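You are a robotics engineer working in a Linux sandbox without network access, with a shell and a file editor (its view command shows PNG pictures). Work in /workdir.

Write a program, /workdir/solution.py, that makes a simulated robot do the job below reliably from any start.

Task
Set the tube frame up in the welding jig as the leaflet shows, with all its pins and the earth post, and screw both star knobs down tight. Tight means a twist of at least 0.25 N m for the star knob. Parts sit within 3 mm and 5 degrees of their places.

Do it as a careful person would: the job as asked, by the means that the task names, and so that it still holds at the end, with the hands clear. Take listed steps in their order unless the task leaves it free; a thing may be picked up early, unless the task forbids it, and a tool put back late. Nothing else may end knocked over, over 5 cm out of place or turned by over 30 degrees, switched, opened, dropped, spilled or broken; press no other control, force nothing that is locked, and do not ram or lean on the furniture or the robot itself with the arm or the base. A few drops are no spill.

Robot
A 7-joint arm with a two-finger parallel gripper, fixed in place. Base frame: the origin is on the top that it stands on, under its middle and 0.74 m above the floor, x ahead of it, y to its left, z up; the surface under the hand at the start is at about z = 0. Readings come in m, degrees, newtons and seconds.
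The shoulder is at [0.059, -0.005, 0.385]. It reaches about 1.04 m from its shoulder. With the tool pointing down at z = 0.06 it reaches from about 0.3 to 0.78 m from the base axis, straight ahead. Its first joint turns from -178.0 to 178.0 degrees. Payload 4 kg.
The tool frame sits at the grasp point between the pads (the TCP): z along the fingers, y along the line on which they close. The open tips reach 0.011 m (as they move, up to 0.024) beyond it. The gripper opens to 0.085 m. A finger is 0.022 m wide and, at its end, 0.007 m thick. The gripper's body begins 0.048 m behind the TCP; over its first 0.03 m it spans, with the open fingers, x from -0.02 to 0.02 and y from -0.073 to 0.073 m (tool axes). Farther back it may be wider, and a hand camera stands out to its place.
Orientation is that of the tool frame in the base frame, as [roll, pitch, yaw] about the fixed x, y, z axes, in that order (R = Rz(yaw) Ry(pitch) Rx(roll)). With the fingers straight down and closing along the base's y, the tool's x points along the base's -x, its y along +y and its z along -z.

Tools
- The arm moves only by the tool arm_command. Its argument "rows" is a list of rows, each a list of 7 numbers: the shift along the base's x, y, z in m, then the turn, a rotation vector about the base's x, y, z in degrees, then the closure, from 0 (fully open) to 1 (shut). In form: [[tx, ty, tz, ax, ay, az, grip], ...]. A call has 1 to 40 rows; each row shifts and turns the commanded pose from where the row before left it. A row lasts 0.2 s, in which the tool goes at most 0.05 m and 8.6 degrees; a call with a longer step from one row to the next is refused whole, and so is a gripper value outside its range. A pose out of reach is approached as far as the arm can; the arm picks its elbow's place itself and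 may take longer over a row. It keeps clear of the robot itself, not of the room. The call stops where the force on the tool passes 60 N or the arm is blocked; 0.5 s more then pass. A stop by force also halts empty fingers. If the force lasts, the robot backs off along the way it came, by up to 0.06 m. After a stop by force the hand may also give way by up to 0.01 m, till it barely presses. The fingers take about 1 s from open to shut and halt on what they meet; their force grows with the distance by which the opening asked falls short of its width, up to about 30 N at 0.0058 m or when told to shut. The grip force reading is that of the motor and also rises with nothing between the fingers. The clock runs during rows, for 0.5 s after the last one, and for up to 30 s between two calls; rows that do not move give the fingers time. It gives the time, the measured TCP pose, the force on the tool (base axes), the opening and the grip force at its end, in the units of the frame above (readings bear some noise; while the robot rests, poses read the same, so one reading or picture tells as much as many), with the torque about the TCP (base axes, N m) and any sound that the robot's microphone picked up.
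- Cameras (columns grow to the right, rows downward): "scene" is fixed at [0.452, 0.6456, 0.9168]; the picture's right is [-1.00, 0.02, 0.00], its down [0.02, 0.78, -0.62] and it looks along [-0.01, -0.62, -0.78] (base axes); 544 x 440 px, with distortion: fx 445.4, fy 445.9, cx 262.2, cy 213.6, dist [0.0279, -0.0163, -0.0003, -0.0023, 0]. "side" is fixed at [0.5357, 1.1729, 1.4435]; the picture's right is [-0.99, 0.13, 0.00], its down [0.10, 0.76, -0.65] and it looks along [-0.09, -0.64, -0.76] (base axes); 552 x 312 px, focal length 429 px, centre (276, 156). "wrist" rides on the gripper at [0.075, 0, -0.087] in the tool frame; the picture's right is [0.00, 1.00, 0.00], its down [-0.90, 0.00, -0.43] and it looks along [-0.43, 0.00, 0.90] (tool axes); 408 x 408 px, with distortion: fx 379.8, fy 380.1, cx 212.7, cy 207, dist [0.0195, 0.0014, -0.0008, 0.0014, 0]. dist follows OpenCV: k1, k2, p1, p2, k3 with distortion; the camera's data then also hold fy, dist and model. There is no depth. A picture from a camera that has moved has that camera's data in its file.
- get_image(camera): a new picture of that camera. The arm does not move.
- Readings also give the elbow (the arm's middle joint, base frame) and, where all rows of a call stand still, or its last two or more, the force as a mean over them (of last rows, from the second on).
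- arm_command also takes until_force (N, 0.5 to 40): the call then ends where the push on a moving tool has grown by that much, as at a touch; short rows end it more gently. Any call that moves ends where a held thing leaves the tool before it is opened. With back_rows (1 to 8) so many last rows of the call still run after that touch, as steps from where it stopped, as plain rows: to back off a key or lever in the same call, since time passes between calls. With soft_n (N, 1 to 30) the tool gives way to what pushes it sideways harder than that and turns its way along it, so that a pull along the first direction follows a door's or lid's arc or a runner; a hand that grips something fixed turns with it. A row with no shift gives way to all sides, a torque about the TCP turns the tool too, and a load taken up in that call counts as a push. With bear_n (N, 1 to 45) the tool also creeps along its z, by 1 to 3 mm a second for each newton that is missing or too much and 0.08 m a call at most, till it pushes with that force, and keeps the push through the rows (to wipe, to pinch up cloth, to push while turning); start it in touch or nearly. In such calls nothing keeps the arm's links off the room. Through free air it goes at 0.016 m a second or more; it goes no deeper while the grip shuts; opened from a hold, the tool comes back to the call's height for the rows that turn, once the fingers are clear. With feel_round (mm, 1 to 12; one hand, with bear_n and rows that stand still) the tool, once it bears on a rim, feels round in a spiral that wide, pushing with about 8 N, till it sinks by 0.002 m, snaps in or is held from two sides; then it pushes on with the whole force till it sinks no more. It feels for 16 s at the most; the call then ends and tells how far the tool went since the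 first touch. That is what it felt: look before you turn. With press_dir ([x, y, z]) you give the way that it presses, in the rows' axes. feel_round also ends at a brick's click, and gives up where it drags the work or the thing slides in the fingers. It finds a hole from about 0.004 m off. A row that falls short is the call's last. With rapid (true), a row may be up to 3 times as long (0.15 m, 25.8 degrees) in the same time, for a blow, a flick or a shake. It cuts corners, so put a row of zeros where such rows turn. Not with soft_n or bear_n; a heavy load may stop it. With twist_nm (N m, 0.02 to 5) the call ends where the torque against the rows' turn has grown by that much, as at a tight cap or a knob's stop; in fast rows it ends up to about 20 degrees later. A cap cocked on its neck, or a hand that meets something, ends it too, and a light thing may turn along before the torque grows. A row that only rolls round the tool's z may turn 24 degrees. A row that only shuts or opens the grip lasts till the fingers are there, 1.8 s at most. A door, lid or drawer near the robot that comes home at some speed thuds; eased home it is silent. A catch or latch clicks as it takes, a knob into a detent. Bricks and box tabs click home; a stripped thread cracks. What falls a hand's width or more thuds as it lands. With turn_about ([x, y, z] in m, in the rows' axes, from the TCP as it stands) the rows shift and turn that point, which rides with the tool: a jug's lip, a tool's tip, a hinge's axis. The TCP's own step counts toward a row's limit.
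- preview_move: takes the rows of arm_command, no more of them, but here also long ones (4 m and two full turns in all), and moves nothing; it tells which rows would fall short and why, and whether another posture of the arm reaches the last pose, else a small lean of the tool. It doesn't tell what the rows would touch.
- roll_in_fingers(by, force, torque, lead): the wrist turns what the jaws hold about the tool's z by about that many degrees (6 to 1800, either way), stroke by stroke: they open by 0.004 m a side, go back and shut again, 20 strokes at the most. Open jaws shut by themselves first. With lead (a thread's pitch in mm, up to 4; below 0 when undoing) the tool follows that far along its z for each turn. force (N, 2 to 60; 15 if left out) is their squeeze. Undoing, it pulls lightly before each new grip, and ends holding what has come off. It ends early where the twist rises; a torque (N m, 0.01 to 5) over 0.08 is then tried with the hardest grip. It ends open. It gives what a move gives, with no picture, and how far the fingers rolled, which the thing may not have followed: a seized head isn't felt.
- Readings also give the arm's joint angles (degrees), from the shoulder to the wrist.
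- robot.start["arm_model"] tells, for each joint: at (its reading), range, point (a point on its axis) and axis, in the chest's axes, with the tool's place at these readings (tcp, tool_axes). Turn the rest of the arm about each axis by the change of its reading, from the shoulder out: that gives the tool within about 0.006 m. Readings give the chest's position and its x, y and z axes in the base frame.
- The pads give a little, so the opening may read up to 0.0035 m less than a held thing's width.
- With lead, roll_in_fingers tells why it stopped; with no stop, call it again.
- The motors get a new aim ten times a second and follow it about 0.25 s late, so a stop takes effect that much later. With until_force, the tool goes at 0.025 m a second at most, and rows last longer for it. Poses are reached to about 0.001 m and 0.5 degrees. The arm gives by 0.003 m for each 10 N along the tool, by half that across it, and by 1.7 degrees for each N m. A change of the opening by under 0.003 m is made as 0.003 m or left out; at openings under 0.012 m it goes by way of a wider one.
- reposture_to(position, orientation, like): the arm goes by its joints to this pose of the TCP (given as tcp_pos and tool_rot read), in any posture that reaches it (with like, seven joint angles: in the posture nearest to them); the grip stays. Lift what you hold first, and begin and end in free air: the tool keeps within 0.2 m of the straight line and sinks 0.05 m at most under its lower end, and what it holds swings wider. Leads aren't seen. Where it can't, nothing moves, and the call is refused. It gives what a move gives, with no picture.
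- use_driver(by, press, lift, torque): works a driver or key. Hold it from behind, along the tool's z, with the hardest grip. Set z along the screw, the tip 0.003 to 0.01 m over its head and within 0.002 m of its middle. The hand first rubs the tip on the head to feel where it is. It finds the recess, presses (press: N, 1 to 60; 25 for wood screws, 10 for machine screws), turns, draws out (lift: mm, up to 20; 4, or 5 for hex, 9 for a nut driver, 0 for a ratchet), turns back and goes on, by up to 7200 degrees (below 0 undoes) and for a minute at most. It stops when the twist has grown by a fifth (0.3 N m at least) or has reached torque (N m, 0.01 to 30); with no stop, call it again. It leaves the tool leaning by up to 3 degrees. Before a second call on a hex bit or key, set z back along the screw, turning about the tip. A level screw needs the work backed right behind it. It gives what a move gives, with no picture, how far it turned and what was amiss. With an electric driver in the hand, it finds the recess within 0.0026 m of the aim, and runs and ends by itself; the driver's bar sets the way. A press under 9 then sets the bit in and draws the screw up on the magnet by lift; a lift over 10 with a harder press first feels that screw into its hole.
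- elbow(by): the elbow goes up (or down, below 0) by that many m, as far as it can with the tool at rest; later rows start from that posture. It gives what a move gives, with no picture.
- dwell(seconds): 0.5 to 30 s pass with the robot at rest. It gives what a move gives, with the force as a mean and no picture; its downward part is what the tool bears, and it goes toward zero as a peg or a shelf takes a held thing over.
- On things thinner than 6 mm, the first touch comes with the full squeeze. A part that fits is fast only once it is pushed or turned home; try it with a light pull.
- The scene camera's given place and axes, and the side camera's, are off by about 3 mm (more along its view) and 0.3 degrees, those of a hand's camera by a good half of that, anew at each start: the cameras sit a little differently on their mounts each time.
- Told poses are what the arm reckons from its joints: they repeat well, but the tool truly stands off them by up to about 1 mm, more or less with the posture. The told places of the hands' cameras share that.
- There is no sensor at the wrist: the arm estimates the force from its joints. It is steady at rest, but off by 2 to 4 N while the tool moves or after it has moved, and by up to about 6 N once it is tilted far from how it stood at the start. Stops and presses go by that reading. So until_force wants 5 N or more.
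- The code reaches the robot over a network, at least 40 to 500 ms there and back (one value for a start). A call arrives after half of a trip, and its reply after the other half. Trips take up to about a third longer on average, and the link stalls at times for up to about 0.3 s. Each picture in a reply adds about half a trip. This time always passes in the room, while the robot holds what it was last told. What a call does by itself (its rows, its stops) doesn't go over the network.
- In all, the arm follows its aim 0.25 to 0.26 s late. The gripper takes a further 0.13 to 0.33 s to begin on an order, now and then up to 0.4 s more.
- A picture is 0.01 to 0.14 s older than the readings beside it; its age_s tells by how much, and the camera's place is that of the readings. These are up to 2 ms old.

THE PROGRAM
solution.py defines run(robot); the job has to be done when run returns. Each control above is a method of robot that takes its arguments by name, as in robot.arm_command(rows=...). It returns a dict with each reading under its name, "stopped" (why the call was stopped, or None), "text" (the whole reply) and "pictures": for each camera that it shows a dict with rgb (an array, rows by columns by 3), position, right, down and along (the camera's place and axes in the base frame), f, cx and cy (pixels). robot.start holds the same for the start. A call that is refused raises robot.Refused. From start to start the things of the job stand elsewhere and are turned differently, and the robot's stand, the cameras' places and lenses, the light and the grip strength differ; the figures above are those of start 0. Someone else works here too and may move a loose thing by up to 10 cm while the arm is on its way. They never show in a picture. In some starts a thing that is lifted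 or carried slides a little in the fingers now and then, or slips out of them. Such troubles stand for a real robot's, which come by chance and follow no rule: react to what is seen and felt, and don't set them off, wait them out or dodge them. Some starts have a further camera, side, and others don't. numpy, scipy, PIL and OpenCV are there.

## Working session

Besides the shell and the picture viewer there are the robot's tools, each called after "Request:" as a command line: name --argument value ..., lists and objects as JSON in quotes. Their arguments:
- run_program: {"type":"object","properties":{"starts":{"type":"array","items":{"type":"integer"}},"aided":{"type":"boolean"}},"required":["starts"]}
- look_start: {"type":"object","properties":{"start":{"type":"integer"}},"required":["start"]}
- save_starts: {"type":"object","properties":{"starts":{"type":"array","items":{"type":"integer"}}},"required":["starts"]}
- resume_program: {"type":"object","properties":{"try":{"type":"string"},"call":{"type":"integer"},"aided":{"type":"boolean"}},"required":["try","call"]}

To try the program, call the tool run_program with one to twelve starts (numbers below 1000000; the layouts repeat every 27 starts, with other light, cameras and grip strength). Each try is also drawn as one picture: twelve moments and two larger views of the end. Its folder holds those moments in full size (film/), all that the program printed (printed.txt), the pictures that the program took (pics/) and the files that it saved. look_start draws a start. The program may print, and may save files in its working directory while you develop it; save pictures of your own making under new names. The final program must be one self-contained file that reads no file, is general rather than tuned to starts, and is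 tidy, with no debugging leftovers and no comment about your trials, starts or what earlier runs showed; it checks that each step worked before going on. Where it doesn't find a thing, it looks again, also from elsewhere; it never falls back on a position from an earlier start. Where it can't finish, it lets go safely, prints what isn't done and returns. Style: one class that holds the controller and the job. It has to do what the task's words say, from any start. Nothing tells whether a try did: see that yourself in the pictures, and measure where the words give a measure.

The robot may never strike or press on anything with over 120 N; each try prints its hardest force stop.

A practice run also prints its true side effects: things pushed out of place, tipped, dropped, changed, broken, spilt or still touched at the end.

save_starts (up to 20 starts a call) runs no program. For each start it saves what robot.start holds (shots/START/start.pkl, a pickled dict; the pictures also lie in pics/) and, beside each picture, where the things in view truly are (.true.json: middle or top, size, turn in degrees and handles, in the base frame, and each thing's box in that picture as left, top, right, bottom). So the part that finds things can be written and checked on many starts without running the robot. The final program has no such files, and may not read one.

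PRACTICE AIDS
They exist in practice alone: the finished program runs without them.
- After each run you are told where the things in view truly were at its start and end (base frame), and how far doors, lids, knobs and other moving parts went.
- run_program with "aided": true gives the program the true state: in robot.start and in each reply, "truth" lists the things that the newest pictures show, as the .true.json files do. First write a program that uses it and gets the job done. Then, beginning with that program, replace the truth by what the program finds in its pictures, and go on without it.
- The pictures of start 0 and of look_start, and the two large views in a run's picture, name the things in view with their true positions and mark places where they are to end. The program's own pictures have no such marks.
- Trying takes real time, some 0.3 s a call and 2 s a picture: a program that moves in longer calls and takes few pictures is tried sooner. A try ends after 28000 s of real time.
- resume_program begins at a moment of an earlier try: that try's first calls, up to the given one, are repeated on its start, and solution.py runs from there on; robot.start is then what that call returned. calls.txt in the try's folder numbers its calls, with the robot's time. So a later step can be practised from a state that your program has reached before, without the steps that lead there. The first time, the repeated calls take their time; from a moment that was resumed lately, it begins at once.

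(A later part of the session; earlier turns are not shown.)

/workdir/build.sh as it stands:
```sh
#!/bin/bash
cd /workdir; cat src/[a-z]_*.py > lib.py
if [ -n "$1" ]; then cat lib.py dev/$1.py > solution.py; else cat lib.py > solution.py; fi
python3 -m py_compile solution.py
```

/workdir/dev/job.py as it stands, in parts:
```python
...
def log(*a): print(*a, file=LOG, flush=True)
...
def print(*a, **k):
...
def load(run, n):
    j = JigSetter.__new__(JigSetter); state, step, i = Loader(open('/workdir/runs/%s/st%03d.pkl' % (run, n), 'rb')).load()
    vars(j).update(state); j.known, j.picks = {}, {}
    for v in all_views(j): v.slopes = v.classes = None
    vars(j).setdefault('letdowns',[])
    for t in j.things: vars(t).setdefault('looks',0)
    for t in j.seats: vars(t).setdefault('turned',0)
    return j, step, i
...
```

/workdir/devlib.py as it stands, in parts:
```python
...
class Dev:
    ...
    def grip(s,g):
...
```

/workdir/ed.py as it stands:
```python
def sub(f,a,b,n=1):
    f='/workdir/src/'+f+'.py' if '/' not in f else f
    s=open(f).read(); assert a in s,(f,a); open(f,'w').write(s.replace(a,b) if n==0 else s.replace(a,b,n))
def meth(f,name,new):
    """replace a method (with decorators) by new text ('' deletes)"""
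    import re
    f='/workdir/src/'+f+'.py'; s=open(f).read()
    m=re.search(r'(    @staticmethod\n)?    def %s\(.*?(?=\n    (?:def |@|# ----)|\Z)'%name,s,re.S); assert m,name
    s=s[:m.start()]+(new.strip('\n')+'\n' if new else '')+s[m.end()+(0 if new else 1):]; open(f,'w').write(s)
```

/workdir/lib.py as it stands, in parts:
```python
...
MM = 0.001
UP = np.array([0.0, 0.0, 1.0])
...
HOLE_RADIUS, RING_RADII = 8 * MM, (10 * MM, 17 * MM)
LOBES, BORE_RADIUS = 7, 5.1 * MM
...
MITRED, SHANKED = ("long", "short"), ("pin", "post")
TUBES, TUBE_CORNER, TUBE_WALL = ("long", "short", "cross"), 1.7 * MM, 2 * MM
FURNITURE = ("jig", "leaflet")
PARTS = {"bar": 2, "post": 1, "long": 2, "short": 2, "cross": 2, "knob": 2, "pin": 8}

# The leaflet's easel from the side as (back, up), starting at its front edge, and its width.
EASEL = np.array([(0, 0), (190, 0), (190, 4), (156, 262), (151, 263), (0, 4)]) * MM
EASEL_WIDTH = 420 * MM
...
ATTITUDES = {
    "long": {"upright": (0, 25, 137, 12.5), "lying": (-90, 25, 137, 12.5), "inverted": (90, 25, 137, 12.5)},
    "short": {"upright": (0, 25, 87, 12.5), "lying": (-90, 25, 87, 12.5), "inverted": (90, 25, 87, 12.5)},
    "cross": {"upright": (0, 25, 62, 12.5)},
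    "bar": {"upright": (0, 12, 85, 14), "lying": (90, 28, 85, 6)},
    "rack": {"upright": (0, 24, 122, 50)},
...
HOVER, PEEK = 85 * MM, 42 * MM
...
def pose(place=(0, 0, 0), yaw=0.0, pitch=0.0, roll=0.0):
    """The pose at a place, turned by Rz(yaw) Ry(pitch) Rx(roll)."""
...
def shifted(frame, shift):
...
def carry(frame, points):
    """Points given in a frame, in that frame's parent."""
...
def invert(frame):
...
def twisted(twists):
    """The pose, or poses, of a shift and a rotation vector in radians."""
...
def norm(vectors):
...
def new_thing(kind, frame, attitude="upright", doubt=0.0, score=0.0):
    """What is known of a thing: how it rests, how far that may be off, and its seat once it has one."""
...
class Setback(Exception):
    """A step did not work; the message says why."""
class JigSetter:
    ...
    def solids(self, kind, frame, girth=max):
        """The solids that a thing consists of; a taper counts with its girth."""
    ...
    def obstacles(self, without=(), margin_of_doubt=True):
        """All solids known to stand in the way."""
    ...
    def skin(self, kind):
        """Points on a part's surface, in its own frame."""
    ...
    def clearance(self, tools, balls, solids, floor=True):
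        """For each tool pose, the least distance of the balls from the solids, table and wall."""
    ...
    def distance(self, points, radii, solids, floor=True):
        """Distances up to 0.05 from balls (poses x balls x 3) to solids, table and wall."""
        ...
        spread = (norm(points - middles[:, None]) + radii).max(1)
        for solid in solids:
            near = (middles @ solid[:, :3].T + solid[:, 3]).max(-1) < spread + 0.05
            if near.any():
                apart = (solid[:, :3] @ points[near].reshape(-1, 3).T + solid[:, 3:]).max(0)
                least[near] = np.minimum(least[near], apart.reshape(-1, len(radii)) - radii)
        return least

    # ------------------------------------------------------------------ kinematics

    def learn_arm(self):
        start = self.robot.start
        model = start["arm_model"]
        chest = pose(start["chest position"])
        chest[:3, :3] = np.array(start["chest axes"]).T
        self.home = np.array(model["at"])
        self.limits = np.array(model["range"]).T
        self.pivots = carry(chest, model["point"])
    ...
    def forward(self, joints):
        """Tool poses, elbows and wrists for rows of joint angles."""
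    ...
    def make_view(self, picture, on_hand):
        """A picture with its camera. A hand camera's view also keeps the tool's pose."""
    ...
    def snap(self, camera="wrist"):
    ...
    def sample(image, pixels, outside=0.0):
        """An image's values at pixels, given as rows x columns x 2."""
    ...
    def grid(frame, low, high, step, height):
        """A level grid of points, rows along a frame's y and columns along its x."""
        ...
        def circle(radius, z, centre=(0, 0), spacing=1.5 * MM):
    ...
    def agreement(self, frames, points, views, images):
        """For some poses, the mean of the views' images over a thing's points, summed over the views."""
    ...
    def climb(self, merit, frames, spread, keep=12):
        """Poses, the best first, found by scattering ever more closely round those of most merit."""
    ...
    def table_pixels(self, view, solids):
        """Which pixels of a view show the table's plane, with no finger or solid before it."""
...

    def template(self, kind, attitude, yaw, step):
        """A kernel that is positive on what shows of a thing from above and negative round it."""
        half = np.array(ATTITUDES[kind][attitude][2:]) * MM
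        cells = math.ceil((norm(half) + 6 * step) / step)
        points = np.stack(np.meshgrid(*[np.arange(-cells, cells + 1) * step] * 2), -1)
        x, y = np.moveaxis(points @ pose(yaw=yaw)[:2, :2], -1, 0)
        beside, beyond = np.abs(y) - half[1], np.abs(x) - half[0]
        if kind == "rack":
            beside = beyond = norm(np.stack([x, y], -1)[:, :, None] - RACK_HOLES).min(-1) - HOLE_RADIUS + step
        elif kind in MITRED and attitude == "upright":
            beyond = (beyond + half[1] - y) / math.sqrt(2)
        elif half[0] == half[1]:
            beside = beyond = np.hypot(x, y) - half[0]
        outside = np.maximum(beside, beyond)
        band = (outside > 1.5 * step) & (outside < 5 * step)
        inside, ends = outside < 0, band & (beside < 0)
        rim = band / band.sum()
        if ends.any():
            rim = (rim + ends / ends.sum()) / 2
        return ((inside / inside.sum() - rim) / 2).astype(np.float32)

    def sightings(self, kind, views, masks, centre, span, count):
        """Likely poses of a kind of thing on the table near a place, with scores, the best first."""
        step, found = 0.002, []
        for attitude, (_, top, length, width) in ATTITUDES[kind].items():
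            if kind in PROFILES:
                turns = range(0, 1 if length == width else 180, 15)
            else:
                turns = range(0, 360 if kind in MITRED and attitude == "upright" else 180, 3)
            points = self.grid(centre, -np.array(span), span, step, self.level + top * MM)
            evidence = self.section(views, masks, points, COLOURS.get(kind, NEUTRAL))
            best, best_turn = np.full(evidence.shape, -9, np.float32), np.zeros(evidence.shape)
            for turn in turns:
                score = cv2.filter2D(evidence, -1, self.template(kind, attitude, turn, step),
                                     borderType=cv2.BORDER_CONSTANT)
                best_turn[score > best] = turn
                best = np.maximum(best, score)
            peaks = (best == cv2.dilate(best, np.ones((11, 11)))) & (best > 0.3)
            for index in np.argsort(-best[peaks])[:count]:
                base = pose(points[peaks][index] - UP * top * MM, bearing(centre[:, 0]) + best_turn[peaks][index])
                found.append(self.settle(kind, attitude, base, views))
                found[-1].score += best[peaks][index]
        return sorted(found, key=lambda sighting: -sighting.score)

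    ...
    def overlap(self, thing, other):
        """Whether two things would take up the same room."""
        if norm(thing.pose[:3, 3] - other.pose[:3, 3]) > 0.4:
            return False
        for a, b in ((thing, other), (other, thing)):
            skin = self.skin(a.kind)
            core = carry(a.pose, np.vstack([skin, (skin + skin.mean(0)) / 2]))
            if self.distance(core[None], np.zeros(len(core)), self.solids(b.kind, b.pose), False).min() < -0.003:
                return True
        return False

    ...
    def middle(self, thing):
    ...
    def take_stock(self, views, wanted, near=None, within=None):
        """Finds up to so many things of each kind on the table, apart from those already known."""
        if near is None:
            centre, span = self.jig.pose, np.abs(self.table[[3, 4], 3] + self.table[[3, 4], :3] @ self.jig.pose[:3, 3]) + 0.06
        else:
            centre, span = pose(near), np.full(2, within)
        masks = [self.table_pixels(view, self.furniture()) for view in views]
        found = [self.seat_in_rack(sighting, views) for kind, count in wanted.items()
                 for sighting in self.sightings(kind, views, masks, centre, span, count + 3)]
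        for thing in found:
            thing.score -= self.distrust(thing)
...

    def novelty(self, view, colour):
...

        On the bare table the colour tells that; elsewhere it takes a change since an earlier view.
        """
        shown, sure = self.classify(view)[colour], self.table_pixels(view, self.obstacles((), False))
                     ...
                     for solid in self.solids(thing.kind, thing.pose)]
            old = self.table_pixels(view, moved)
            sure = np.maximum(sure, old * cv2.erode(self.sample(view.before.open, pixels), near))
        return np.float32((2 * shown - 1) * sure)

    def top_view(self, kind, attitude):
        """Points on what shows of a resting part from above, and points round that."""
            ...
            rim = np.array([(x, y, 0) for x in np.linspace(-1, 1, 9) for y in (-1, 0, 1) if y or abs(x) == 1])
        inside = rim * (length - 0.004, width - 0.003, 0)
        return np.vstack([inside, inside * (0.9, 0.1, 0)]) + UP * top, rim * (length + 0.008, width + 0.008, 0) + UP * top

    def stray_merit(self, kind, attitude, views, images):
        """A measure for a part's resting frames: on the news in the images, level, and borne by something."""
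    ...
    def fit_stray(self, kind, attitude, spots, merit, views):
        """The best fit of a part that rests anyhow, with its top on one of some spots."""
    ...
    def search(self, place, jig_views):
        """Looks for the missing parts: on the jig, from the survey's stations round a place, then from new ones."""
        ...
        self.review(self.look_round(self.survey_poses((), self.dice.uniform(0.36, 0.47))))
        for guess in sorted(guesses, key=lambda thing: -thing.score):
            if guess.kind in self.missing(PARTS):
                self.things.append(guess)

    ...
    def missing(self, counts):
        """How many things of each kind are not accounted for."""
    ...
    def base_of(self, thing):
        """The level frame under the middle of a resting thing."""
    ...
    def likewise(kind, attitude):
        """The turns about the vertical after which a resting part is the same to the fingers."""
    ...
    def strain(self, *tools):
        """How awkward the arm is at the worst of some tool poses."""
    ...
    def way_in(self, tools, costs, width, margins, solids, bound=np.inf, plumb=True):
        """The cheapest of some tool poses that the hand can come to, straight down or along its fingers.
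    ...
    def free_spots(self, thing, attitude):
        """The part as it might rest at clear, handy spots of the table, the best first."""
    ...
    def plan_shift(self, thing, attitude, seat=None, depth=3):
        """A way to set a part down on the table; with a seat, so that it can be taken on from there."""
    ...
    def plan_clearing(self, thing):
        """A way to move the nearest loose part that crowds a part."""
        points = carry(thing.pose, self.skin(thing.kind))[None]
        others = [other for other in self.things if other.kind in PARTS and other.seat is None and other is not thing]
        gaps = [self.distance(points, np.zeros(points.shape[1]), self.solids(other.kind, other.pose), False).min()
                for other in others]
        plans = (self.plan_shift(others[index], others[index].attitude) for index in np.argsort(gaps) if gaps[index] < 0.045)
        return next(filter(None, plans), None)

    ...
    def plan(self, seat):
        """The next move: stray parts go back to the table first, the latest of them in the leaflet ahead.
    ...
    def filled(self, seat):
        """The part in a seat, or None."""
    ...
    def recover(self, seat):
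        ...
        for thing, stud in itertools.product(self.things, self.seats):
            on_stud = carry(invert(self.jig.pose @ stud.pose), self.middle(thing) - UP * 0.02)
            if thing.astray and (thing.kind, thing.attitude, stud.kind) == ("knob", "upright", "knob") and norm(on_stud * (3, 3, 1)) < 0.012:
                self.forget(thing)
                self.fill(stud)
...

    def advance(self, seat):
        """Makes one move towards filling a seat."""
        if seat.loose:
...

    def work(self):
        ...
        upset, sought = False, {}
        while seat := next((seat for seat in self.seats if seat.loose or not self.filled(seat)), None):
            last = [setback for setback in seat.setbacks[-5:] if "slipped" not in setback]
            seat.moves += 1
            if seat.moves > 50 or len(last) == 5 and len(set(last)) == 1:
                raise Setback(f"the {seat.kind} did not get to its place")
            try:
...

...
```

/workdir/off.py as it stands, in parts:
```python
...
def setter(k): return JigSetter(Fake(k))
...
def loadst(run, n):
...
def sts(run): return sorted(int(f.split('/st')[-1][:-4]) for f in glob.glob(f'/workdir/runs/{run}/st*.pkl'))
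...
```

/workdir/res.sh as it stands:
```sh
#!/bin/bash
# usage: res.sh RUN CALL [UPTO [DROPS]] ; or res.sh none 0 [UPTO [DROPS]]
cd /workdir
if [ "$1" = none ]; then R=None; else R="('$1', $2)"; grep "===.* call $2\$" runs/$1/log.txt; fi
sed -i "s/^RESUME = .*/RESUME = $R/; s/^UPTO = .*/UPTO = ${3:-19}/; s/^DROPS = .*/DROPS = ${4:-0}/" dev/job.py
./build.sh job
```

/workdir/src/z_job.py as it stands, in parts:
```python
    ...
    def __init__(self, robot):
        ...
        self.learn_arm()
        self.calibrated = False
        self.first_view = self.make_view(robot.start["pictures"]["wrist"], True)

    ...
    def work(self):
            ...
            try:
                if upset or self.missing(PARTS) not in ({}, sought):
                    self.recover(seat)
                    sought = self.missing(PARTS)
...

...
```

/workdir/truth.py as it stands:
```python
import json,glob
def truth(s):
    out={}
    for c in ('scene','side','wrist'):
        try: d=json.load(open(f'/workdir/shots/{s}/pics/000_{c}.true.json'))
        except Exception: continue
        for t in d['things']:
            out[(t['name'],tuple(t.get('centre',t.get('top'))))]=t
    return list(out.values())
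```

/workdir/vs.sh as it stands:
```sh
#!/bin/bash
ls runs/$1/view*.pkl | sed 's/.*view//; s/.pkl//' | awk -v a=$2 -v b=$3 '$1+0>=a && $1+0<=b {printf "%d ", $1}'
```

```bash
cd /workdir; cat > t58.py <<'E'
import re,glob,numpy as np,sys
from off import *
j=setter(0); H=[]; M=[]; N=[]
for f in sorted(glob.glob('runs/%s_*/log.txt'%sys.argv[1])):
    cur=None;q=None
    for l in open(f):
        m=re.search(r' q \[([^\]]*)\]',l)
        if m and 'repostu' in l:
            n=np.array(m.group(1).split(),float); gap=float(re.search(r'gap (\S+)',l).group(1))
            if 20<gap<39 and cur is not None:
                z=j.forward(np.linspace(q,n,int(np.abs(n-q).max()/3)+2))[0][:,2,3]; cur+=list(z); k+=1
            q=n
        elif l.startswith('RELOC'): cur=[];k=0
        elif l.startswith('HOLD') and cur: H+=cur; M.append(max(cur)); N.append(k); cur=None
print('height along carries',np.percentile(H,[10,25,50,75,90])*1000,'max',np.percentile(M,[10,25,50,75,90])*1000,np.bincount(N))
E
python3 t58.py 035
```

```text
height along carries [122.6286 135.7928 154.5324 183.9372 210.2429] max [151.8212 154.3384 194.0305 223.4238 254.97  ] [  0  67 135  40   2   2]
```

```bash
cd /workdir; python3 - <<'E'
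from ed import *
sub('f_find','''            old = self.table_pixels(view, moved)
''','''            if not any(view.before is other for other in self.references):
                moved += self.solids("jig", self.jig.pose)
            old = self.table_pixels(view, moved)
''')
sub('f_find','''        On the bare table the colour tells that; elsewhere it takes a change since an earlier view.
''','''        On the bare table the colour tells that; elsewhere it takes a change since an earlier view,
        and on the jig since one of its reference views.
''')
sub('f_find','''        for guess in sorted(guesses, key=lambda thing: -thing.score):
''','''        self.vain_searches += bool(self.missing(PARTS))
        for guess in sorted(guesses, key=lambda thing: -thing.score):
''')
sub('z_job','''        self.calibrated = False
''','''        self.calibrated, self.vain_searches = False, 0
''')
sub('z_job','''            try:
                if upset or''','''            if self.vain_searches > 3:
                raise Setback(f"parts are lost: {', '.join(self.missing(PARTS))}")
            try:
                if upset or''')
E
sed -i "s/    vars(j).setdefault('letdowns',\[\])/    vars(j).setdefault('letdowns',[]); vars(j).setdefault('vain_searches',0)/" dev/job.py off.py; ./build.sh; cat src/e_fit.py; ./vs.sh 035_start54 473 490
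```

```text
    # ------------------------------------------------------------------ fitting shapes to pictures

    def contours(self, kind, eye, up):
        """Points and tangents of the edges that a thing shows to an eye, all in its own frame."""
        def loop(points):
            return np.c_[points, unit(np.roll(points, -1, 0) - np.roll(points, 1, 0))]

        def circle(radius, z, centre=(0, 0), spacing=1.5 * MM):
            angles = np.linspace(0, 2 * np.pi, max(16, int(2 * np.pi * radius / spacing)), False)
            return loop(np.c_[np.cos(angles), np.sin(angles), 0 * angles] * radius + (*centre, z))

        def stretch(a, b, spacing=1.5 * MM):
            count = min(40, int(norm(np.subtract(b, a)) / spacing))
            points = np.linspace(a, b, count + 2)[1:-1]
            return np.c_[points, np.tile(unit(np.subtract(b, a)), (count, 1))]

        def ring_of(corners, spacing=1.5 * MM):
            return [stretch(a, b, spacing) for a, b in zip(corners, np.roll(corners, -1, 0))]

        def flanks(radius, low, high):
            if norm(eye[:2]) < 0.3 * abs(eye[2] - high) + radius:
                return []
            feet = [radius * heading(bearing(eye) + side * math.degrees(math.acos(radius / norm(eye[:2]))))
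                    for side in (-1, 1)]
            return [stretch(foot + UP * low, foot + UP * high) for foot in feet]

        body = self.solids(kind, np.eye(4), min)
        if kind == "jig":
            edges = [circle(HOLE_RADIUS, 0, hole, 3 * MM) for hole in HOLES]
            edges += [circle(radius, 0, hole, 3 * MM) for radius in RING_RADII
                      for hole in np.vstack([OUTER_PINS, INNER_PINS, EARTH_HOLE])]
        elif kind == "knob":
            angles = np.linspace(0, 2 * np.pi, 84, False)
            radii = STAR_RADIUS - STAR_DEPTH * (1 - np.cos(angles * LOBES)) / 2
            star = np.c_[np.cos(angles), np.sin(angles), 0 * angles] * radii[:, None]
            (hub, _), (_, low), _, (_, high) = PROFILES[kind]
            edges = [loop(star + UP * low), loop(star + UP * high), circle(hub, 0), circle(hub, low)]
            edges += [circle(BORE_RADIUS, z, spacing=MM) for z in (0, high)] + flanks(hub, 0, low)
            if norm(eye[:2]) > 0.3 * abs(eye[2] - high) + STAR_RADIUS:
                across = np.cross(unit(star - eye * (1, 1, 0)), eye)[:, 2]
                edges += [stretch(tip + UP * low, tip + UP * high) for tip in star[[across.argmin(), across.argmax()]]]
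            body = [self.drum(hub, 0, low), self.drum(STAR_RADIUS - STAR_DEPTH / 2, low, high)]
        elif kind in PROFILES:
            edges = [circle(radius, z) for radius, z in PROFILES[kind]]
            for (radius, low), (other, high) in itertools.pairwise(PROFILES[kind]):
                edges += flanks(radius, low, high) if radius == other else []
        elif kind == "leaflet":
            edges = ring_of(np.c_[np.array([-1, 1, 1, -1]) * EASEL_WIDTH / 2, EASEL[[5, 5, 4, 4]]])
            body = []
        else:
            height, feet, body = BLOCKS[kind][2], np.c_[self.outline(kind), np.zeros(4)], []
            normals = np.array([-UP, (0, 1, 0), UP, (0, -1, 0)])
            top = np.argmax(normals @ up)
            ends = np.array([(a, b, b + UP * height, a + UP * height) for a, b in (feet[[0, 3]], feet[[1, 2]])])
            ends = np.roll(ends, 3 - top, 1)
            edges = ring_of(ends[[0, 1, 1, 0], [0, 0, 3, 3]], 0.6 * MM)
            for side in edges[::2] if kind in TUBES else []:
                side[:, :3] -= normals[top] * TUBE_CORNER
            for face, sign in zip(ends, (-1, 1)) if kind != "rack" else ():
                if sign * unit(np.cross(face[1] - face[0], face[3] - face[0])) @ unit(eye - face[1]) > 0.1:
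                    edges += ring_of(face)[:3]
                    if kind in TUBES:
                        edges += ring_of(face + (face.mean(0) - face) * 2 * TUBE_WALL / height)
            holes = {"bar": [(0, 0)], "rack": RACK_HOLES}.get(kind, []) if top % 2 == 0 else []
            edges += [circle(BORE_RADIUS if kind == "bar" else HOLE_RADIUS, height * top / 2, hole, MM) for hole in holes]
        edges = np.vstack(edges)
        edges = edges[~self.hidden(edges[:, :3], eye, [solid + (0, 0, 0, 0.5 * MM) for solid in body])]
        return edges[:, :3], edges[:, 3:]

    def shown_edges(self, view, kind, frame, solids=(), held=False):
        """A thing's edge points that a view shows, in its own frame, and their normals in the picture."""
        points, tangents = self.contours(kind, carry(invert(frame), view.camera[:3, 3]), frame[2, :3])
        if held:
            seen = self.in_sight(view, carry(frame, points), self.finger_solids(view), masked=False)
        else:
            seen = self.in_sight(view, carry(frame, points), solids)
        points, tangents = points[seen], tangents[seen]
        along = unit(self.project(view, carry(frame, points + 1e-4 * tangents))
                     - self.project(view, carry(frame, points)))
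        return points, along[:, ::-1] * (1, -1)

    def edge_strength(self, view, pixels, normals):
        """How strongly the colour changes across edges, at pixels given as edges x trials x 2."""
        if view.slopes is None:
            smooth = cv2.GaussianBlur(view.rgb, (0, 0), 0.7)
            view.slopes = [cv2.Scharr(smooth, -1, *way, scale=1 / 32) for way in ((1, 0), (0, 1))]
        by_x, by_y = [self.sample(slope, pixels) for slope in view.slopes]
        x, y = normals.T[:, :, None, None]
        return (norm(by_x * x + by_y * y) - 0.7 * norm(by_y * x - by_x * y)).clip(0, None)

    def likeness(self, kind, frames, views, solids=(), held=False, like=None):
        """For some poses much like one, the share of a thing's edges that the views bear out."""
        frames = np.asarray(frames).reshape(-1, 4, 4)
        total, count = np.zeros(len(frames)), 0
        for view in views:
            points, normals = self.shown_edges(view, kind, frames[0] if like is None else like, solids, held)
            if len(points):
                strength = self.edge_strength(view, self.project(view, placed(frames, points).swapaxes(0, 1)), normals)
                total += (strength / (strength + 8)).sum(0)
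                count += len(points)
        return total / (count + 10)

    def edge_equations(self, view, kind, frame, reach, solids=(), held=False):
        """Normal equations for the twist that lays a thing's edges on those in a picture."""
        points, normals = self.shown_edges(view, kind, frame, solids, held)
        if len(points) < 8:
            return np.zeros((6, 6)), np.zeros(6)
        pixels = self.project(view, carry(frame, points))
        offsets = np.arange(-2 * reach - 1, 2 * reach + 1.01, 0.5)
        trials = pixels[:, None] + offsets[:, None] * normals[:, None]
        strength = self.edge_strength(view, trials, normals)
        strength = cv2.GaussianBlur(strength, (5, 1), 1.0)
        left, middle, right = strength[:, :-2], strength[:, 1:-1], strength[:, 2:]
        merit = (middle >= left) * (middle > right) * middle / (middle + 12)
        rows, best = np.arange(len(points)), np.argmax(merit * np.exp(-(offsets[1:-1] / reach) ** 2 / 2), 1)
        left, middle, right = left[rows, best], middle[rows, best], right[rows, best]
        misses = offsets[best + 1] + 0.25 * (right - left) / np.maximum(2 * middle - left - right, 1e-3)
        weights = (merit[rows, best] > 0) * middle ** 2 / (middle ** 2 + 36) / (1 + (misses / (0.6 * reach)) ** 2) ** 2
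        misses = np.where(weights > 0, misses, 0)
        slopes = np.array([((self.project(view, carry(frame @ twisted(step), points)) - pixels) * normals).sum(1)
                           for step in np.eye(6) * 1e-5]) * 1e5
        return (slopes * weights) @ slopes.T, (slopes * weights) @ misses

    def fit(self, kind, frame, views, loose, solids=(), held=False, reaches=(3, 2, 1.5, 1, 1), expected=None):
        """The pose near a given one, within a leeway of the expected one, that fits the views best."""
        start = frame if expected is None else expected
        for reach in reaches:
            matrix, vector = loose, -loose @ twist_of(invert(start) @ frame)
            for view in views:
                more = self.edge_equations(view, kind, frame, reach, solids, held)
                matrix, vector = matrix + more[0], vector + more[1]
            frame = frame @ twisted(np.linalg.solve(matrix, vector))
        return frame

    def best_shift(self, kind, frame, views, spans, step, solids=()):
        """The level shift of a pose, along and across its x, at which the views bear out most edges."""
        along, across = [np.arange(-round(span / step), round(span / step) + 1) * step for span in spans]
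        level = pose(yaw=bearing(frame[:, 0]))
        frames = [shifted(frame, carry(level, (x, y, 0))) for x in along for y in across]
        return frames[int(np.argmax(self.likeness(kind, frames, views, solids, like=frame)))]

    def agreement(self, frames, points, views, images):
        """For some poses, the mean of the views' images over a thing's points, summed over the views."""
        moved = placed(frames, points)
        return sum(self.sample(image, self.project(view, moved)).mean(1) for view, image in zip(views, images))

    def climb(self, merit, frames, spread, keep=12):
        """Poses, the best first, found by scattering ever more closely round those of most merit."""
        spread = np.r_[np.multiply(spread[:3], MM), np.radians(spread[3:])]
        for scale in 0.65 ** np.arange(8):
            twists = self.dice.normal(size=(keep, 40, 6)) * spread * scale
            twists[:, 0] = 0
            frames = (frames[np.argsort(-merit(frames))[:keep], None] @ twisted(twists)).reshape(-1, 4, 4)
        return frames[np.argsort(-merit(frames))]

    def calibrate(self, views):
        """Finds the jig's pose and how the hand camera sits on its mount, from views of the holes."""
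        for _ in range(3):
            matrix = block_diag(leeway(20, 20, 0.3, 0, 0, 5), leeway(2, 2, 4, 0.3, 0.3, 0.3))
            vector = -matrix @ np.r_[UP * (self.jig.pose[2, 3] - JIG_SIZE[2]), np.zeros(3),
                                     twist_of(invert(self.told_mount) @ self.mount)]
            for view in views:
                if len(self.shown_edges(view, "jig", self.jig.pose)[0]) < 200:
                    continue
                seen = self.best_shift("jig", self.jig.pose, [view], (0.008, 0.008), 0.001)
                seen = self.fit("jig", seen, [view], leeway(5, 5, 5, 1, 1, 1), reaches=(2, 1.5, 1, 1))
                sureness = self.edge_equations(view, "jig", seen, 1)[0] + np.eye(6)
                arm = leeway(0.4, 0.4, 0.4, 0.05, 0.05, 0.05, invert(self.jig.pose) @ view.tool)
                spread = np.linalg.inv(sureness) + np.linalg.inv(arm)
                effect = np.c_[np.eye(6), -adjoint(invert(self.jig.pose) @ view.camera)]
                weighed = effect.T @ np.linalg.inv(spread)
                matrix += weighed @ effect
                vector += weighed @ twist_of(invert(self.jig.pose) @ seen)
            change = np.linalg.solve(matrix, vector)
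            self.jig.pose = self.jig.pose @ twisted(change[:6])
            self.mount = self.mount @ twisted(change[6:])
            for view in views:
                view.camera = view.tool @ self.mount
        self.level = self.jig.pose[2, 3] - JIG_SIZE[2]
        self.calibrated = True
        for view in views:
            view.open = self.finger_mask(view)
477 479 483 485 488 490 
```

```bash
cd /workdir; cp -r src src_0745; awk 'length>120{print FILENAME":"FNR": "$0}' src/*.py | sed -E 's/: +/: /; s/^src.//' ; python3 -m pyflakes lib.py 2>&1 | head; python3 -m pycodestyle --version 2>&1 | head -1; python3 --version
```

```text
e_fit.py:66: edges += [circle(BORE_RADIUS if kind == "bar" else HOLE_RADIUS, height * top / 2, hole, MM) for hole in holes]
f_find.py:189: centre, span = self.jig.pose, np.abs(self.table[[3, 4], 3] + self.table[[3, 4], :3] @ self.jig.pose[:3, 3]) + 0.06
f_find.py:216: now, then = [np.log(cv2.GaussianBlur(rgb, (0, 0), 0.8) + 12) for rgb in (view.rgb, self.sample(view.before.rgb, pixels))]
f_find.py:238: return np.vstack([inside, inside * (0.9, 0.1, 0)]) + UP * top, rim * (length + 0.008, width + 0.008, 0) + UP * top
f_find.py:262: seed = self.climb(merit, twisted(np.c_[places, turns.as_rotvec()]), (4 + length / 6, 4, 5, 4, 6, 4 + 400 / length))[0]
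f_find.py:264: rolls = [pose(UP * width * MM, roll=roll) @ pose(-UP * width * MM) for roll in ((0, 35, -35) if kind in TUBES else (0,))]
f_find.py:275: base = self.climb(both, self.base_of(thing)[None], np.array([3, 2, 3, 7, 100 / length + 1, 100 / length]) * size)[0]
f_find.py:296: fits = [self.fit_stray(kind, attitude, self.dice.choice(spots, 2500), self.stray_merit(kind, attitude, views, images),
f_find.py:299: spots = spots[self.distance(spots[None], np.zeros(len(spots)), self.solids(kind, found[-1].pose), False)[0] > 0.012]
g_plan.py:34: for (rank, place), (depth, low), yaw in itertools.product(enumerate(places), enumerate(lows), (0, 180))]
g_plan.py:95: for length in (0.03, 0.06, 0.09, 0.12) for rise in (0.029, 0.001) for side in (0, 30, -30, 60, -60, 90, -90)]
g_plan.py:98: path = [shifted(tool, shift) for a, b in itertools.pairwise(corners) for shift in np.linspace(a, b, 14 // len(corners) + 4)]
g_plan.py:109: tools = [self.base_of(thing) @ pose(yaw=turn) @ grip.tool for turn in self.likewise(thing.kind, thing.attitude)]
g_plan.py:110: pick = self.way_in(tools, [grip.cost] * len(tools), grip.width, (9, 6, 4, 2.5), self.obstacles([thing]), plumb=False)
g_plan.py:132: best = Record(cost=bound, thing=thing, tool=pick.tool, width=grip.width, opening=pick.opening, lift=pick.lift,
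g_plan.py:149: if self.strain(*tools, shifted(tools[0], UP * HOVER)) < np.inf and self.clearance(tools, balls, solids).min() > 0.003:
g_plan.py:189: spots.append(Record(**{**vars(thing), "attitude": attitude, "pose": frame, "racked": False, "astray": False}))
g_plan.py:237: plans = (self.plan_shift(others[index], others[index].attitude) for index in np.argsort(gaps) if gaps[index] < 0.045)
h_handle.py:121: return carry(self.tool @ held.in_hand, self.skin(held.kind))[self.skin(held.kind)[:, 2] == 0, 2].max() - seated[2, 3]
h_handle.py:197: jointed = seat.kind in MITRED and any(other.kind == "short" and (other is seat or self.filled(other)) for other in self.seats)
h_handle.py:203: absent = self.agreement(seen.pose[None], self.top_view(seat.kind, "upright")[0], views, news)[0] < -0.5 * len(views)
h_handle.py:218: exposed = other.kind in TUBES if seat.kind in TUBES else other.kind == "bar" and other.pose[0, 3] not in clamped
h_handle.py:264: place = goals and self.way_in([goal @ invert(held.in_hand) for _, goal in goals], [cost for cost, _ in goals],
h_handle.py:291: if thing.astray and (thing.kind, thing.attitude, stud.kind) == ("knob", "upright", "knob") and norm(on_stud * (3, 3, 1)) < 0.012:
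z_job.py:88: undone = [f"{seat.kind} at {np.round(seat.pose[:2, 3] / MM)} mm {'is not tight' if seat.loose else 'is not in place'}"
python3.13: No module named pyflakes
python3.13: No module named pycodestyle
Python 3.13.15
```

```bash
cd /workdir; python3 - <<'E'
from ed import *
sub('e_fit','''            edges += [circle(BORE_RADIUS if kind == "bar" else HOLE_RADIUS, height * top / 2, hole, MM) for hole in holes]
''','''            radius = BORE_RADIUS if kind == "bar" else HOLE_RADIUS
            edges += [circle(radius, height * top / 2, hole, MM) for hole in holes]
''')
sub('f_find','''            centre, span = self.jig.pose, np.abs(self.table[[3, 4], 3] + self.table[[3, 4], :3] @ self.jig.pose[:3, 3]) + 0.06
''','''            centre, span = self.jig.pose, np.abs(self.table[[3, 4]] @ self.jig.pose[:, 3]) + 0.06
''')
sub('f_find','''            now, then = [np.log(cv2.GaussianBlur(rgb, (0, 0), 0.8) + 12) for rgb in (view.rgb, self.sample(view.before.rgb, pixels))]
''','''            now, then = [np.log(cv2.GaussianBlur(rgb, (0, 0), 0.8) + 12)
                         for rgb in (view.rgb, self.sample(view.before.rgb, pixels))]
''')
sub('f_find','''        inside = rim * (length - 0.004, width - 0.003, 0)
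        return np.vstack([inside, inside * (0.9, 0.1, 0)]) + UP * top, rim * (length + 0.008, width + 0.008, 0) + UP * top
''','''        inside, outside = rim * (length - 0.004, width - 0.003, 0), rim * (length + 0.008, width + 0.008, 0)
        return np.vstack([inside, inside * (0.9, 0.1, 0)]) + UP * top, outside + UP * top
''')
sub('f_find','''        seed = self.climb(merit, twisted(np.c_[places, turns.as_rotvec()]), (4 + length / 6, 4, 5, 4, 6, 4 + 400 / length))[0]
''','''        spread = 4 + length / 6, 4, 5, 4, 6, 4 + 400 / length
        seed = self.climb(merit, twisted(np.c_[places, turns.as_rotvec()]), spread)[0]
''')
sub('f_find','''        rolls = [pose(UP * width * MM, roll=roll) @ pose(-UP * width * MM) for roll in ((0, 35, -35) if kind in TUBES else (0,))]
''','''        rolls = [pose(UP * width * MM, roll=roll) @ pose(-UP * width * MM)
                 for roll in ((0, 35, -35) if kind in TUBES else (0,))]
''')
sub('f_find','''                base = self.climb(both, self.base_of(thing)[None], np.array([3, 2, 3, 7, 100 / length + 1, 100 / length]) * size)[0]
''','''                spread = np.array([3, 2, 3, 7, 100 / length + 1, 100 / length]) * size
                base = self.climb(both, self.base_of(thing)[None], spread)[0]
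''')
sub('f_find','''            fits = [self.fit_stray(kind, attitude, self.dice.choice(spots, 2500), self.stray_merit(kind, attitude, views, images),
                                   [*views, *close]) for attitude in ATTITUDES[kind]]
''','''            fits = [self.fit_stray(kind, attitude, self.dice.choice(spots, 2500),
                                   self.stray_merit(kind, attitude, views, images), [*views, *close])
                    for attitude in ATTITUDES[kind]]
''')
sub('f_find','''            spots = spots[self.distance(spots[None], np.zeros(len(spots)), self.solids(kind, found[-1].pose), False)[0] > 0.012]
''','''            spots = spots[self.gaps_to(found[-1], spots) > 0.012]
''')
sub('f_find','''            if self.distance(core[None], np.zeros(len(core)), self.solids(b.kind, b.pose), False).min() < -0.003:
''','''            if self.gaps_to(b, core).min() < -0.003:
''')
sub('b_body','''    # ------------------------------------------------------------------ kinematics
''','''    def gaps_to(self, thing, points):
        """Distances up to 0.05 from points to a thing."""
        return self.distance(points[None], np.zeros(len(points)), self.solids(thing.kind, thing.pose), False)[0]

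    # ------------------------------------------------------------------ kinematics
''')
sub('g_plan','''        points = carry(thing.pose, self.skin(thing.kind))[None]
''','''        points = carry(thing.pose, self.skin(thing.kind))
''')
sub('g_plan','''        gaps = [self.distance(points, np.zeros(points.shape[1]), self.solids(other.kind, other.pose), False).min()
                for other in others]
        plans = (self.plan_shift(others[index], others[index].attitude) for index in np.argsort(gaps) if gaps[index] < 0.045)
''','''        gaps = [self.gaps_to(other, points).min() for other in others]
        plans = (self.plan_shift(others[index], others[index].attitude)
                 for index in np.argsort(gaps) if gaps[index] < 0.045)
''')
sub('g_plan','''                 for (rank, place), (depth, low), yaw in itertools.product(enumerate(places), enumerate(lows), (0, 180))]
''','''                 for rank, place in enumerate(places) for depth, low in enumerate(lows) for yaw in (0, 180)]
''')
sub('g_plan','''                 for length in (0.03, 0.06, 0.09, 0.12) for rise in (0.029, 0.001) for side in (0, 30, -30, 60, -60, 90, -90)]
''','''                 for length in (0.03, 0.06, 0.09, 0.12) for rise in (0.029, 0.001)
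                 for side in (0, 30, -30, 60, -60, 90, -90)]
''')
sub('g_plan','''            path = [shifted(tool, shift) for a, b in itertools.pairwise(corners) for shift in np.linspace(a, b, 14 // len(corners) + 4)]
''','''            path = [shifted(tool, shift) for a, b in itertools.pairwise(corners)
                    for shift in np.linspace(a, b, 14 // len(corners) + 4)]
''')
sub('g_plan','''            tools = [self.base_of(thing) @ pose(yaw=turn) @ grip.tool for turn in self.likewise(thing.kind, thing.attitude)]
            pick = self.way_in(tools, [grip.cost] * len(tools), grip.width, (9, 6, 4, 2.5), self.obstacles([thing]), plumb=False)
''','''            base, solids = self.base_of(thing), self.obstacles([thing])
            tools = [base @ pose(yaw=turn) @ grip.tool for turn in self.likewise(thing.kind, thing.attitude)]
            pick = self.way_in(tools, [grip.cost] * len(tools), grip.width, (9, 6, 4, 2.5), solids, plumb=False)
''')
sub('g_plan','''                best = Record(cost=bound, thing=thing, tool=pick.tool, width=grip.width, opening=pick.opening, lift=pick.lift,
                              in_hand=in_hand, goal=frames[place.index], release=place.opening, seat=None, slide=None)
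''','''                best = Record(cost=bound, thing=thing, tool=pick.tool, width=grip.width, opening=pick.opening,
                              lift=pick.lift, in_hand=in_hand, goal=frames[place.index], release=place.opening,
                              seat=None, slide=None)
''')
sub('g_plan','''            if self.strain(*tools, shifted(tools[0], UP * HOVER)) < np.inf and self.clearance(tools, balls, solids).min() > 0.003:
''','''            reached = self.strain(*tools, shifted(tools[0], UP * HOVER)) < np.inf
            if reached and self.clearance(tools, balls, solids).min() > 0.003:
''')
sub('g_plan','''                spots.append(Record(**{**vars(thing), "attitude": attitude, "pose": frame, "racked": False, "astray": False}))
''','''                spots.append(new_thing(thing.kind, frame, attitude, thing.doubt))
''')
sub('h_handle','''            return carry(self.tool @ held.in_hand, self.skin(held.kind))[self.skin(held.kind)[:, 2] == 0, 2].max() - seated[2, 3]
''','''            skin = self.skin(held.kind)
            return carry(self.tool @ held.in_hand, skin[skin[:, 2] == 0])[:, 2].max() - seated[2, 3]
''')
sub('h_handle','''        jointed = seat.kind in MITRED and any(other.kind == "short" and (other is seat or self.filled(other)) for other in self.seats)
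''','''        jointed = seat.kind == "short" or seat.kind == "long" and any(
            other.kind == "short" and self.filled(other) for other in self.seats)
''')
sub('h_handle','''        absent = self.agreement(seen.pose[None], self.top_view(seat.kind, "upright")[0], views, news)[0] < -0.5 * len(views)
''','''        top = self.top_view(seat.kind, "upright")[0]
        absent = self.agreement(seen.pose[None], top, views, news)[0] < -0.5 * len(views)
''')
sub('h_handle','''            exposed = other.kind in TUBES if seat.kind in TUBES else other.kind == "bar" and other.pose[0, 3] not in clamped
''','''            free_bar = other.kind == "bar" and other.pose[0, 3] not in clamped
            exposed = other.kind in TUBES if seat.kind in TUBES else free_bar
''')
sub('h_handle','''            place = goals and self.way_in([goal @ invert(held.in_hand) for _, goal in goals], [cost for cost, _ in goals],
                                          held.width, (4, 2.5), self.obstacles())
''','''            tools, costs = [goal @ invert(held.in_hand) for _, goal in goals], [cost for cost, _ in goals]
            place = goals and self.way_in(tools, costs, held.width, (4, 2.5), self.obstacles())
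''')
sub('h_handle','''            on_stud = carry(invert(self.jig.pose @ stud.pose), self.middle(thing) - UP * 0.02)
            if thing.astray and (thing.kind, thing.attitude, stud.kind) == ("knob", "upright", "knob") and norm(on_stud * (3, 3, 1)) < 0.012:
''','''            off = carry(invert(self.jig.pose @ stud.pose), self.middle(thing) - UP * 0.02)
            on_stud = thing.kind == stud.kind == "knob" and norm(off * (3, 3, 1)) < 0.012
            if on_stud and thing.astray and thing.attitude == "upright":
''')
sub('z_job','''        undone = [f"{seat.kind} at {np.round(seat.pose[:2, 3] / MM)} mm {'is not tight' if seat.loose else 'is not in place'}"
                  for seat in self.seats if seat.loose or not self.filled(seat)]
''','''        undone = [f"{NAMES[seat.kind]} at {np.round(seat.pose[:2, 3] / MM)} mm {'loose' if seat.loose else 'not set'}"
                  for seat in self.open_seats()]
''')
sub('z_job','''        while seat := next((seat for seat in self.seats if seat.loose or not self.filled(seat)), None):
''','''        while self.open_seats():
            seat = self.open_seats()[0]
''')
sub('z_job','''    def advance(self, seat):
''','''    def open_seats(self):
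        """The seats that are empty, or whose knob is not tight yet."""
        return [seat for seat in self.seats if seat.loose or not self.filled(seat)]

    def advance(self, seat):
''')
sub('z_job','''f"the {seat.kind} did not get''','''f"the {NAMES[seat.kind]} did not get''')
sub('z_job','''{', '.join(self.missing(PARTS))}''','''{', '.join(NAMES[kind] for kind in self.missing(PARTS))}''')
sub('a_head','''PARTS = {"bar": 2, "post": 1, "long": 2, "short": 2, "cross": 2, "knob": 2, "pin": 8}
''','''PARTS = {"bar": 2, "post": 1, "long": 2, "short": 2, "cross": 2, "knob": 2, "pin": 8}
NAMES = {"bar": "clamp bar", "post": "earth post", "long": "long mitred tube", "short": "short mitred tube",
         "cross": "cross tube", "knob": "star knob", "pin": "stop pin"}
''')
E
grep -n "near=None\|within" src/*.py | head; grep -n "take_stock(" src/*.py; grep -n "snap(" src/*.py; ./build.sh; awk 'length>120' lib.py; python3 - <<'E'
import ast,re,collections
s=open('/workdir/lib.py').read(); t=ast.parse(s)
names=collections.Counter(re.findall(r'\w+',s))
for n in ast.walk(t):
    if isinstance(n,ast.FunctionDef) and names[n.name]<2: print('unused def',n.name)
    if isinstance(n,ast.Name) and isinstance(n.ctx,ast.Store) and names[n.id]<2: print('unused name',n.id)
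    if isinstance(n,ast.FunctionDef):
        loads={x.id for x in ast.walk(n) if isinstance(x,ast.Name) and isinstance(x.ctx,ast.Load)}
        for x in ast.walk(n):
            if isinstance(x,ast.Name) and isinstance(x.ctx,ast.Store) and x.id not in loads and x.id!='_': print('local unused',n.name,x.id)
        for a in n.args.args:
            if a.arg not in loads: print('arg unused',n.name,a.arg)
E
```

```text
src/b_body.py:223:    def easiest(self, tool, near=None, count=1):
src/e_fit.py:127:        """The pose near a given one, within a leeway of the expected one, that fits the views best."""
src/f_find.py:177:    def alike(self, thing, others, within):
src/f_find.py:180:                   and norm(self.middle(other) - self.middle(thing)) < within for other in others)
src/f_find.py:186:    def take_stock(self, views, wanted, near=None, within=None):
src/f_find.py:191:            centre, span = pose(near), np.full(2, within)
src/f_find.py:186:    def take_stock(self, views, wanted, near=None, within=None):
src/f_find.py:344:            for sighting in self.take_stock(views, self.missing(PARTS)):
src/f_find.py:400:        self.things += self.take_stock(views, {"rack": 1})
src/f_find.py:401:        self.things += self.take_stock(views, PARTS)
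src/f_find.py:451:            self.things += self.take_stock(views, self.missing(counts))
src/d_view.py:22:    def snap(self, camera="wrist"):
src/d_view.py:151:            return self.snap()
src/h_handle.py:9:        as_known = self.relocate(plan.thing, self.snap())
src/h_handle.py:79:            view = self.snap()
src/h_handle.py:180:        change = self.jig_in(self.snap()) @ invert(self.jig.pose)
arg unused template self
arg unused top_view self
unused def __init__
unused def run
```

```bash
cd /workdir; grep -l -E "FAILED|Traceback" runs/0[23]*/log.txt | tr '\n' ' '; python3 - <<'E'
from ed import *
sub('f_find','''    def take_stock(self, views, wanted, near=None, within=None):
        """Finds up to so many things of each kind on the table, apart from those already known."""
        if near is None:
            centre, span = self.jig.pose, np.abs(self.table[[3, 4]] @ self.jig.pose[:, 3]) + 0.06
        else:
            centre, span = pose(near), np.full(2, within)
''','''    def take_stock(self, views, wanted):
        """Finds up to so many things of each kind on the table, apart from those already known."""
''')
sub('f_find','''self.sightings(kind, views, masks, centre, span, count + 3)''','''self.sightings(kind, views, masks, count + 3)''')
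sub('f_find','''    def sightings(self, kind, views, masks, centre, span, count):
        """Likely poses of a kind of thing on the table near a place, with scores, the best first."""
        step, found = 0.002, []
''','''    def sightings(self, kind, views, masks, count):
        """Likely poses of a kind of thing on the table, with scores, the best first."""
        step, centre, found = 0.002, self.jig.pose, []
        span = np.abs(self.table[[3, 4]] @ centre[:, 3]) + 0.06
''')
sub('f_find','''self.grid(centre, -np.array(span), span, step''','''self.grid(centre, -span, span, step''')
sub('f_find','''    def template(self, kind, attitude, yaw, step):''','''    @staticmethod
    def template(kind, attitude, yaw, step):''')
sub('f_find','''    def top_view(self, kind, attitude):''','''    @staticmethod
    def top_view(kind, attitude):''')
sub('d_view','''    def snap(self, camera="wrist"):
        picture = self.robot.get_image(camera=camera)["pictures"][camera]
        return self.make_view(picture, camera == "wrist")
''','''    def snap(self):
        """A new view of the hand camera."""
        return self.make_view(self.robot.get_image(camera="wrist")["pictures"]["wrist"], True)
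''')
E
./build.sh; cat > t59.py <<'E'
from off import *
j,seat=loadst('035_start45',sts('035_start45')[0])
for p in j.table[2:6]: print(p@j.jig.pose[:,3], (p[:3]@j.jig.pose[:3,:3]).round(2))
T=[t for t in j.things if t.kind in PARTS]; j.things=[t for t in j.things if t.kind not in PARTS]
print(len(T),len(j.take_stock(j.stations,PARTS)))
j.things+=T; p=j.plan(seat); print(p.cost, j.plan_clearing(T[0]) is None, len(j.free_spots(T[0],'upright')))
E
OMP_NUM_THREADS=1 python3 t59.py
```

```text
runs/022_start0/log.txt runs/022_start1/log.txt runs/022_start11/log.txt runs/022_start13/log.txt runs/022_start16/log.txt runs/022_start17/log.txt runs/022_start25/log.txt runs/022_start5/log.txt runs/022_start6/log.txt runs/022_start7/log.txt runs/022_start9/log.txt runs/025_start22/log.txt runs/025_start8/log.txt -0.4155728076170251 [ 0.01 -1.    0.  ]
-0.6234173281934487 [ 1.    0.01 -0.  ]
-0.4444271923829749 [-0.01  1.   -0.  ]
-0.6415826718065515 [-1.   -0.01  0.  ]
19 19
2.0822376824952578 False 14
```

```bash
cd /workdir; sed -i 's/^T0, CAP = .*/T0, CAP = time.time(), 3300/' dev/job.py; ./res.sh none 0 19 0
```

```text
(no output)
```

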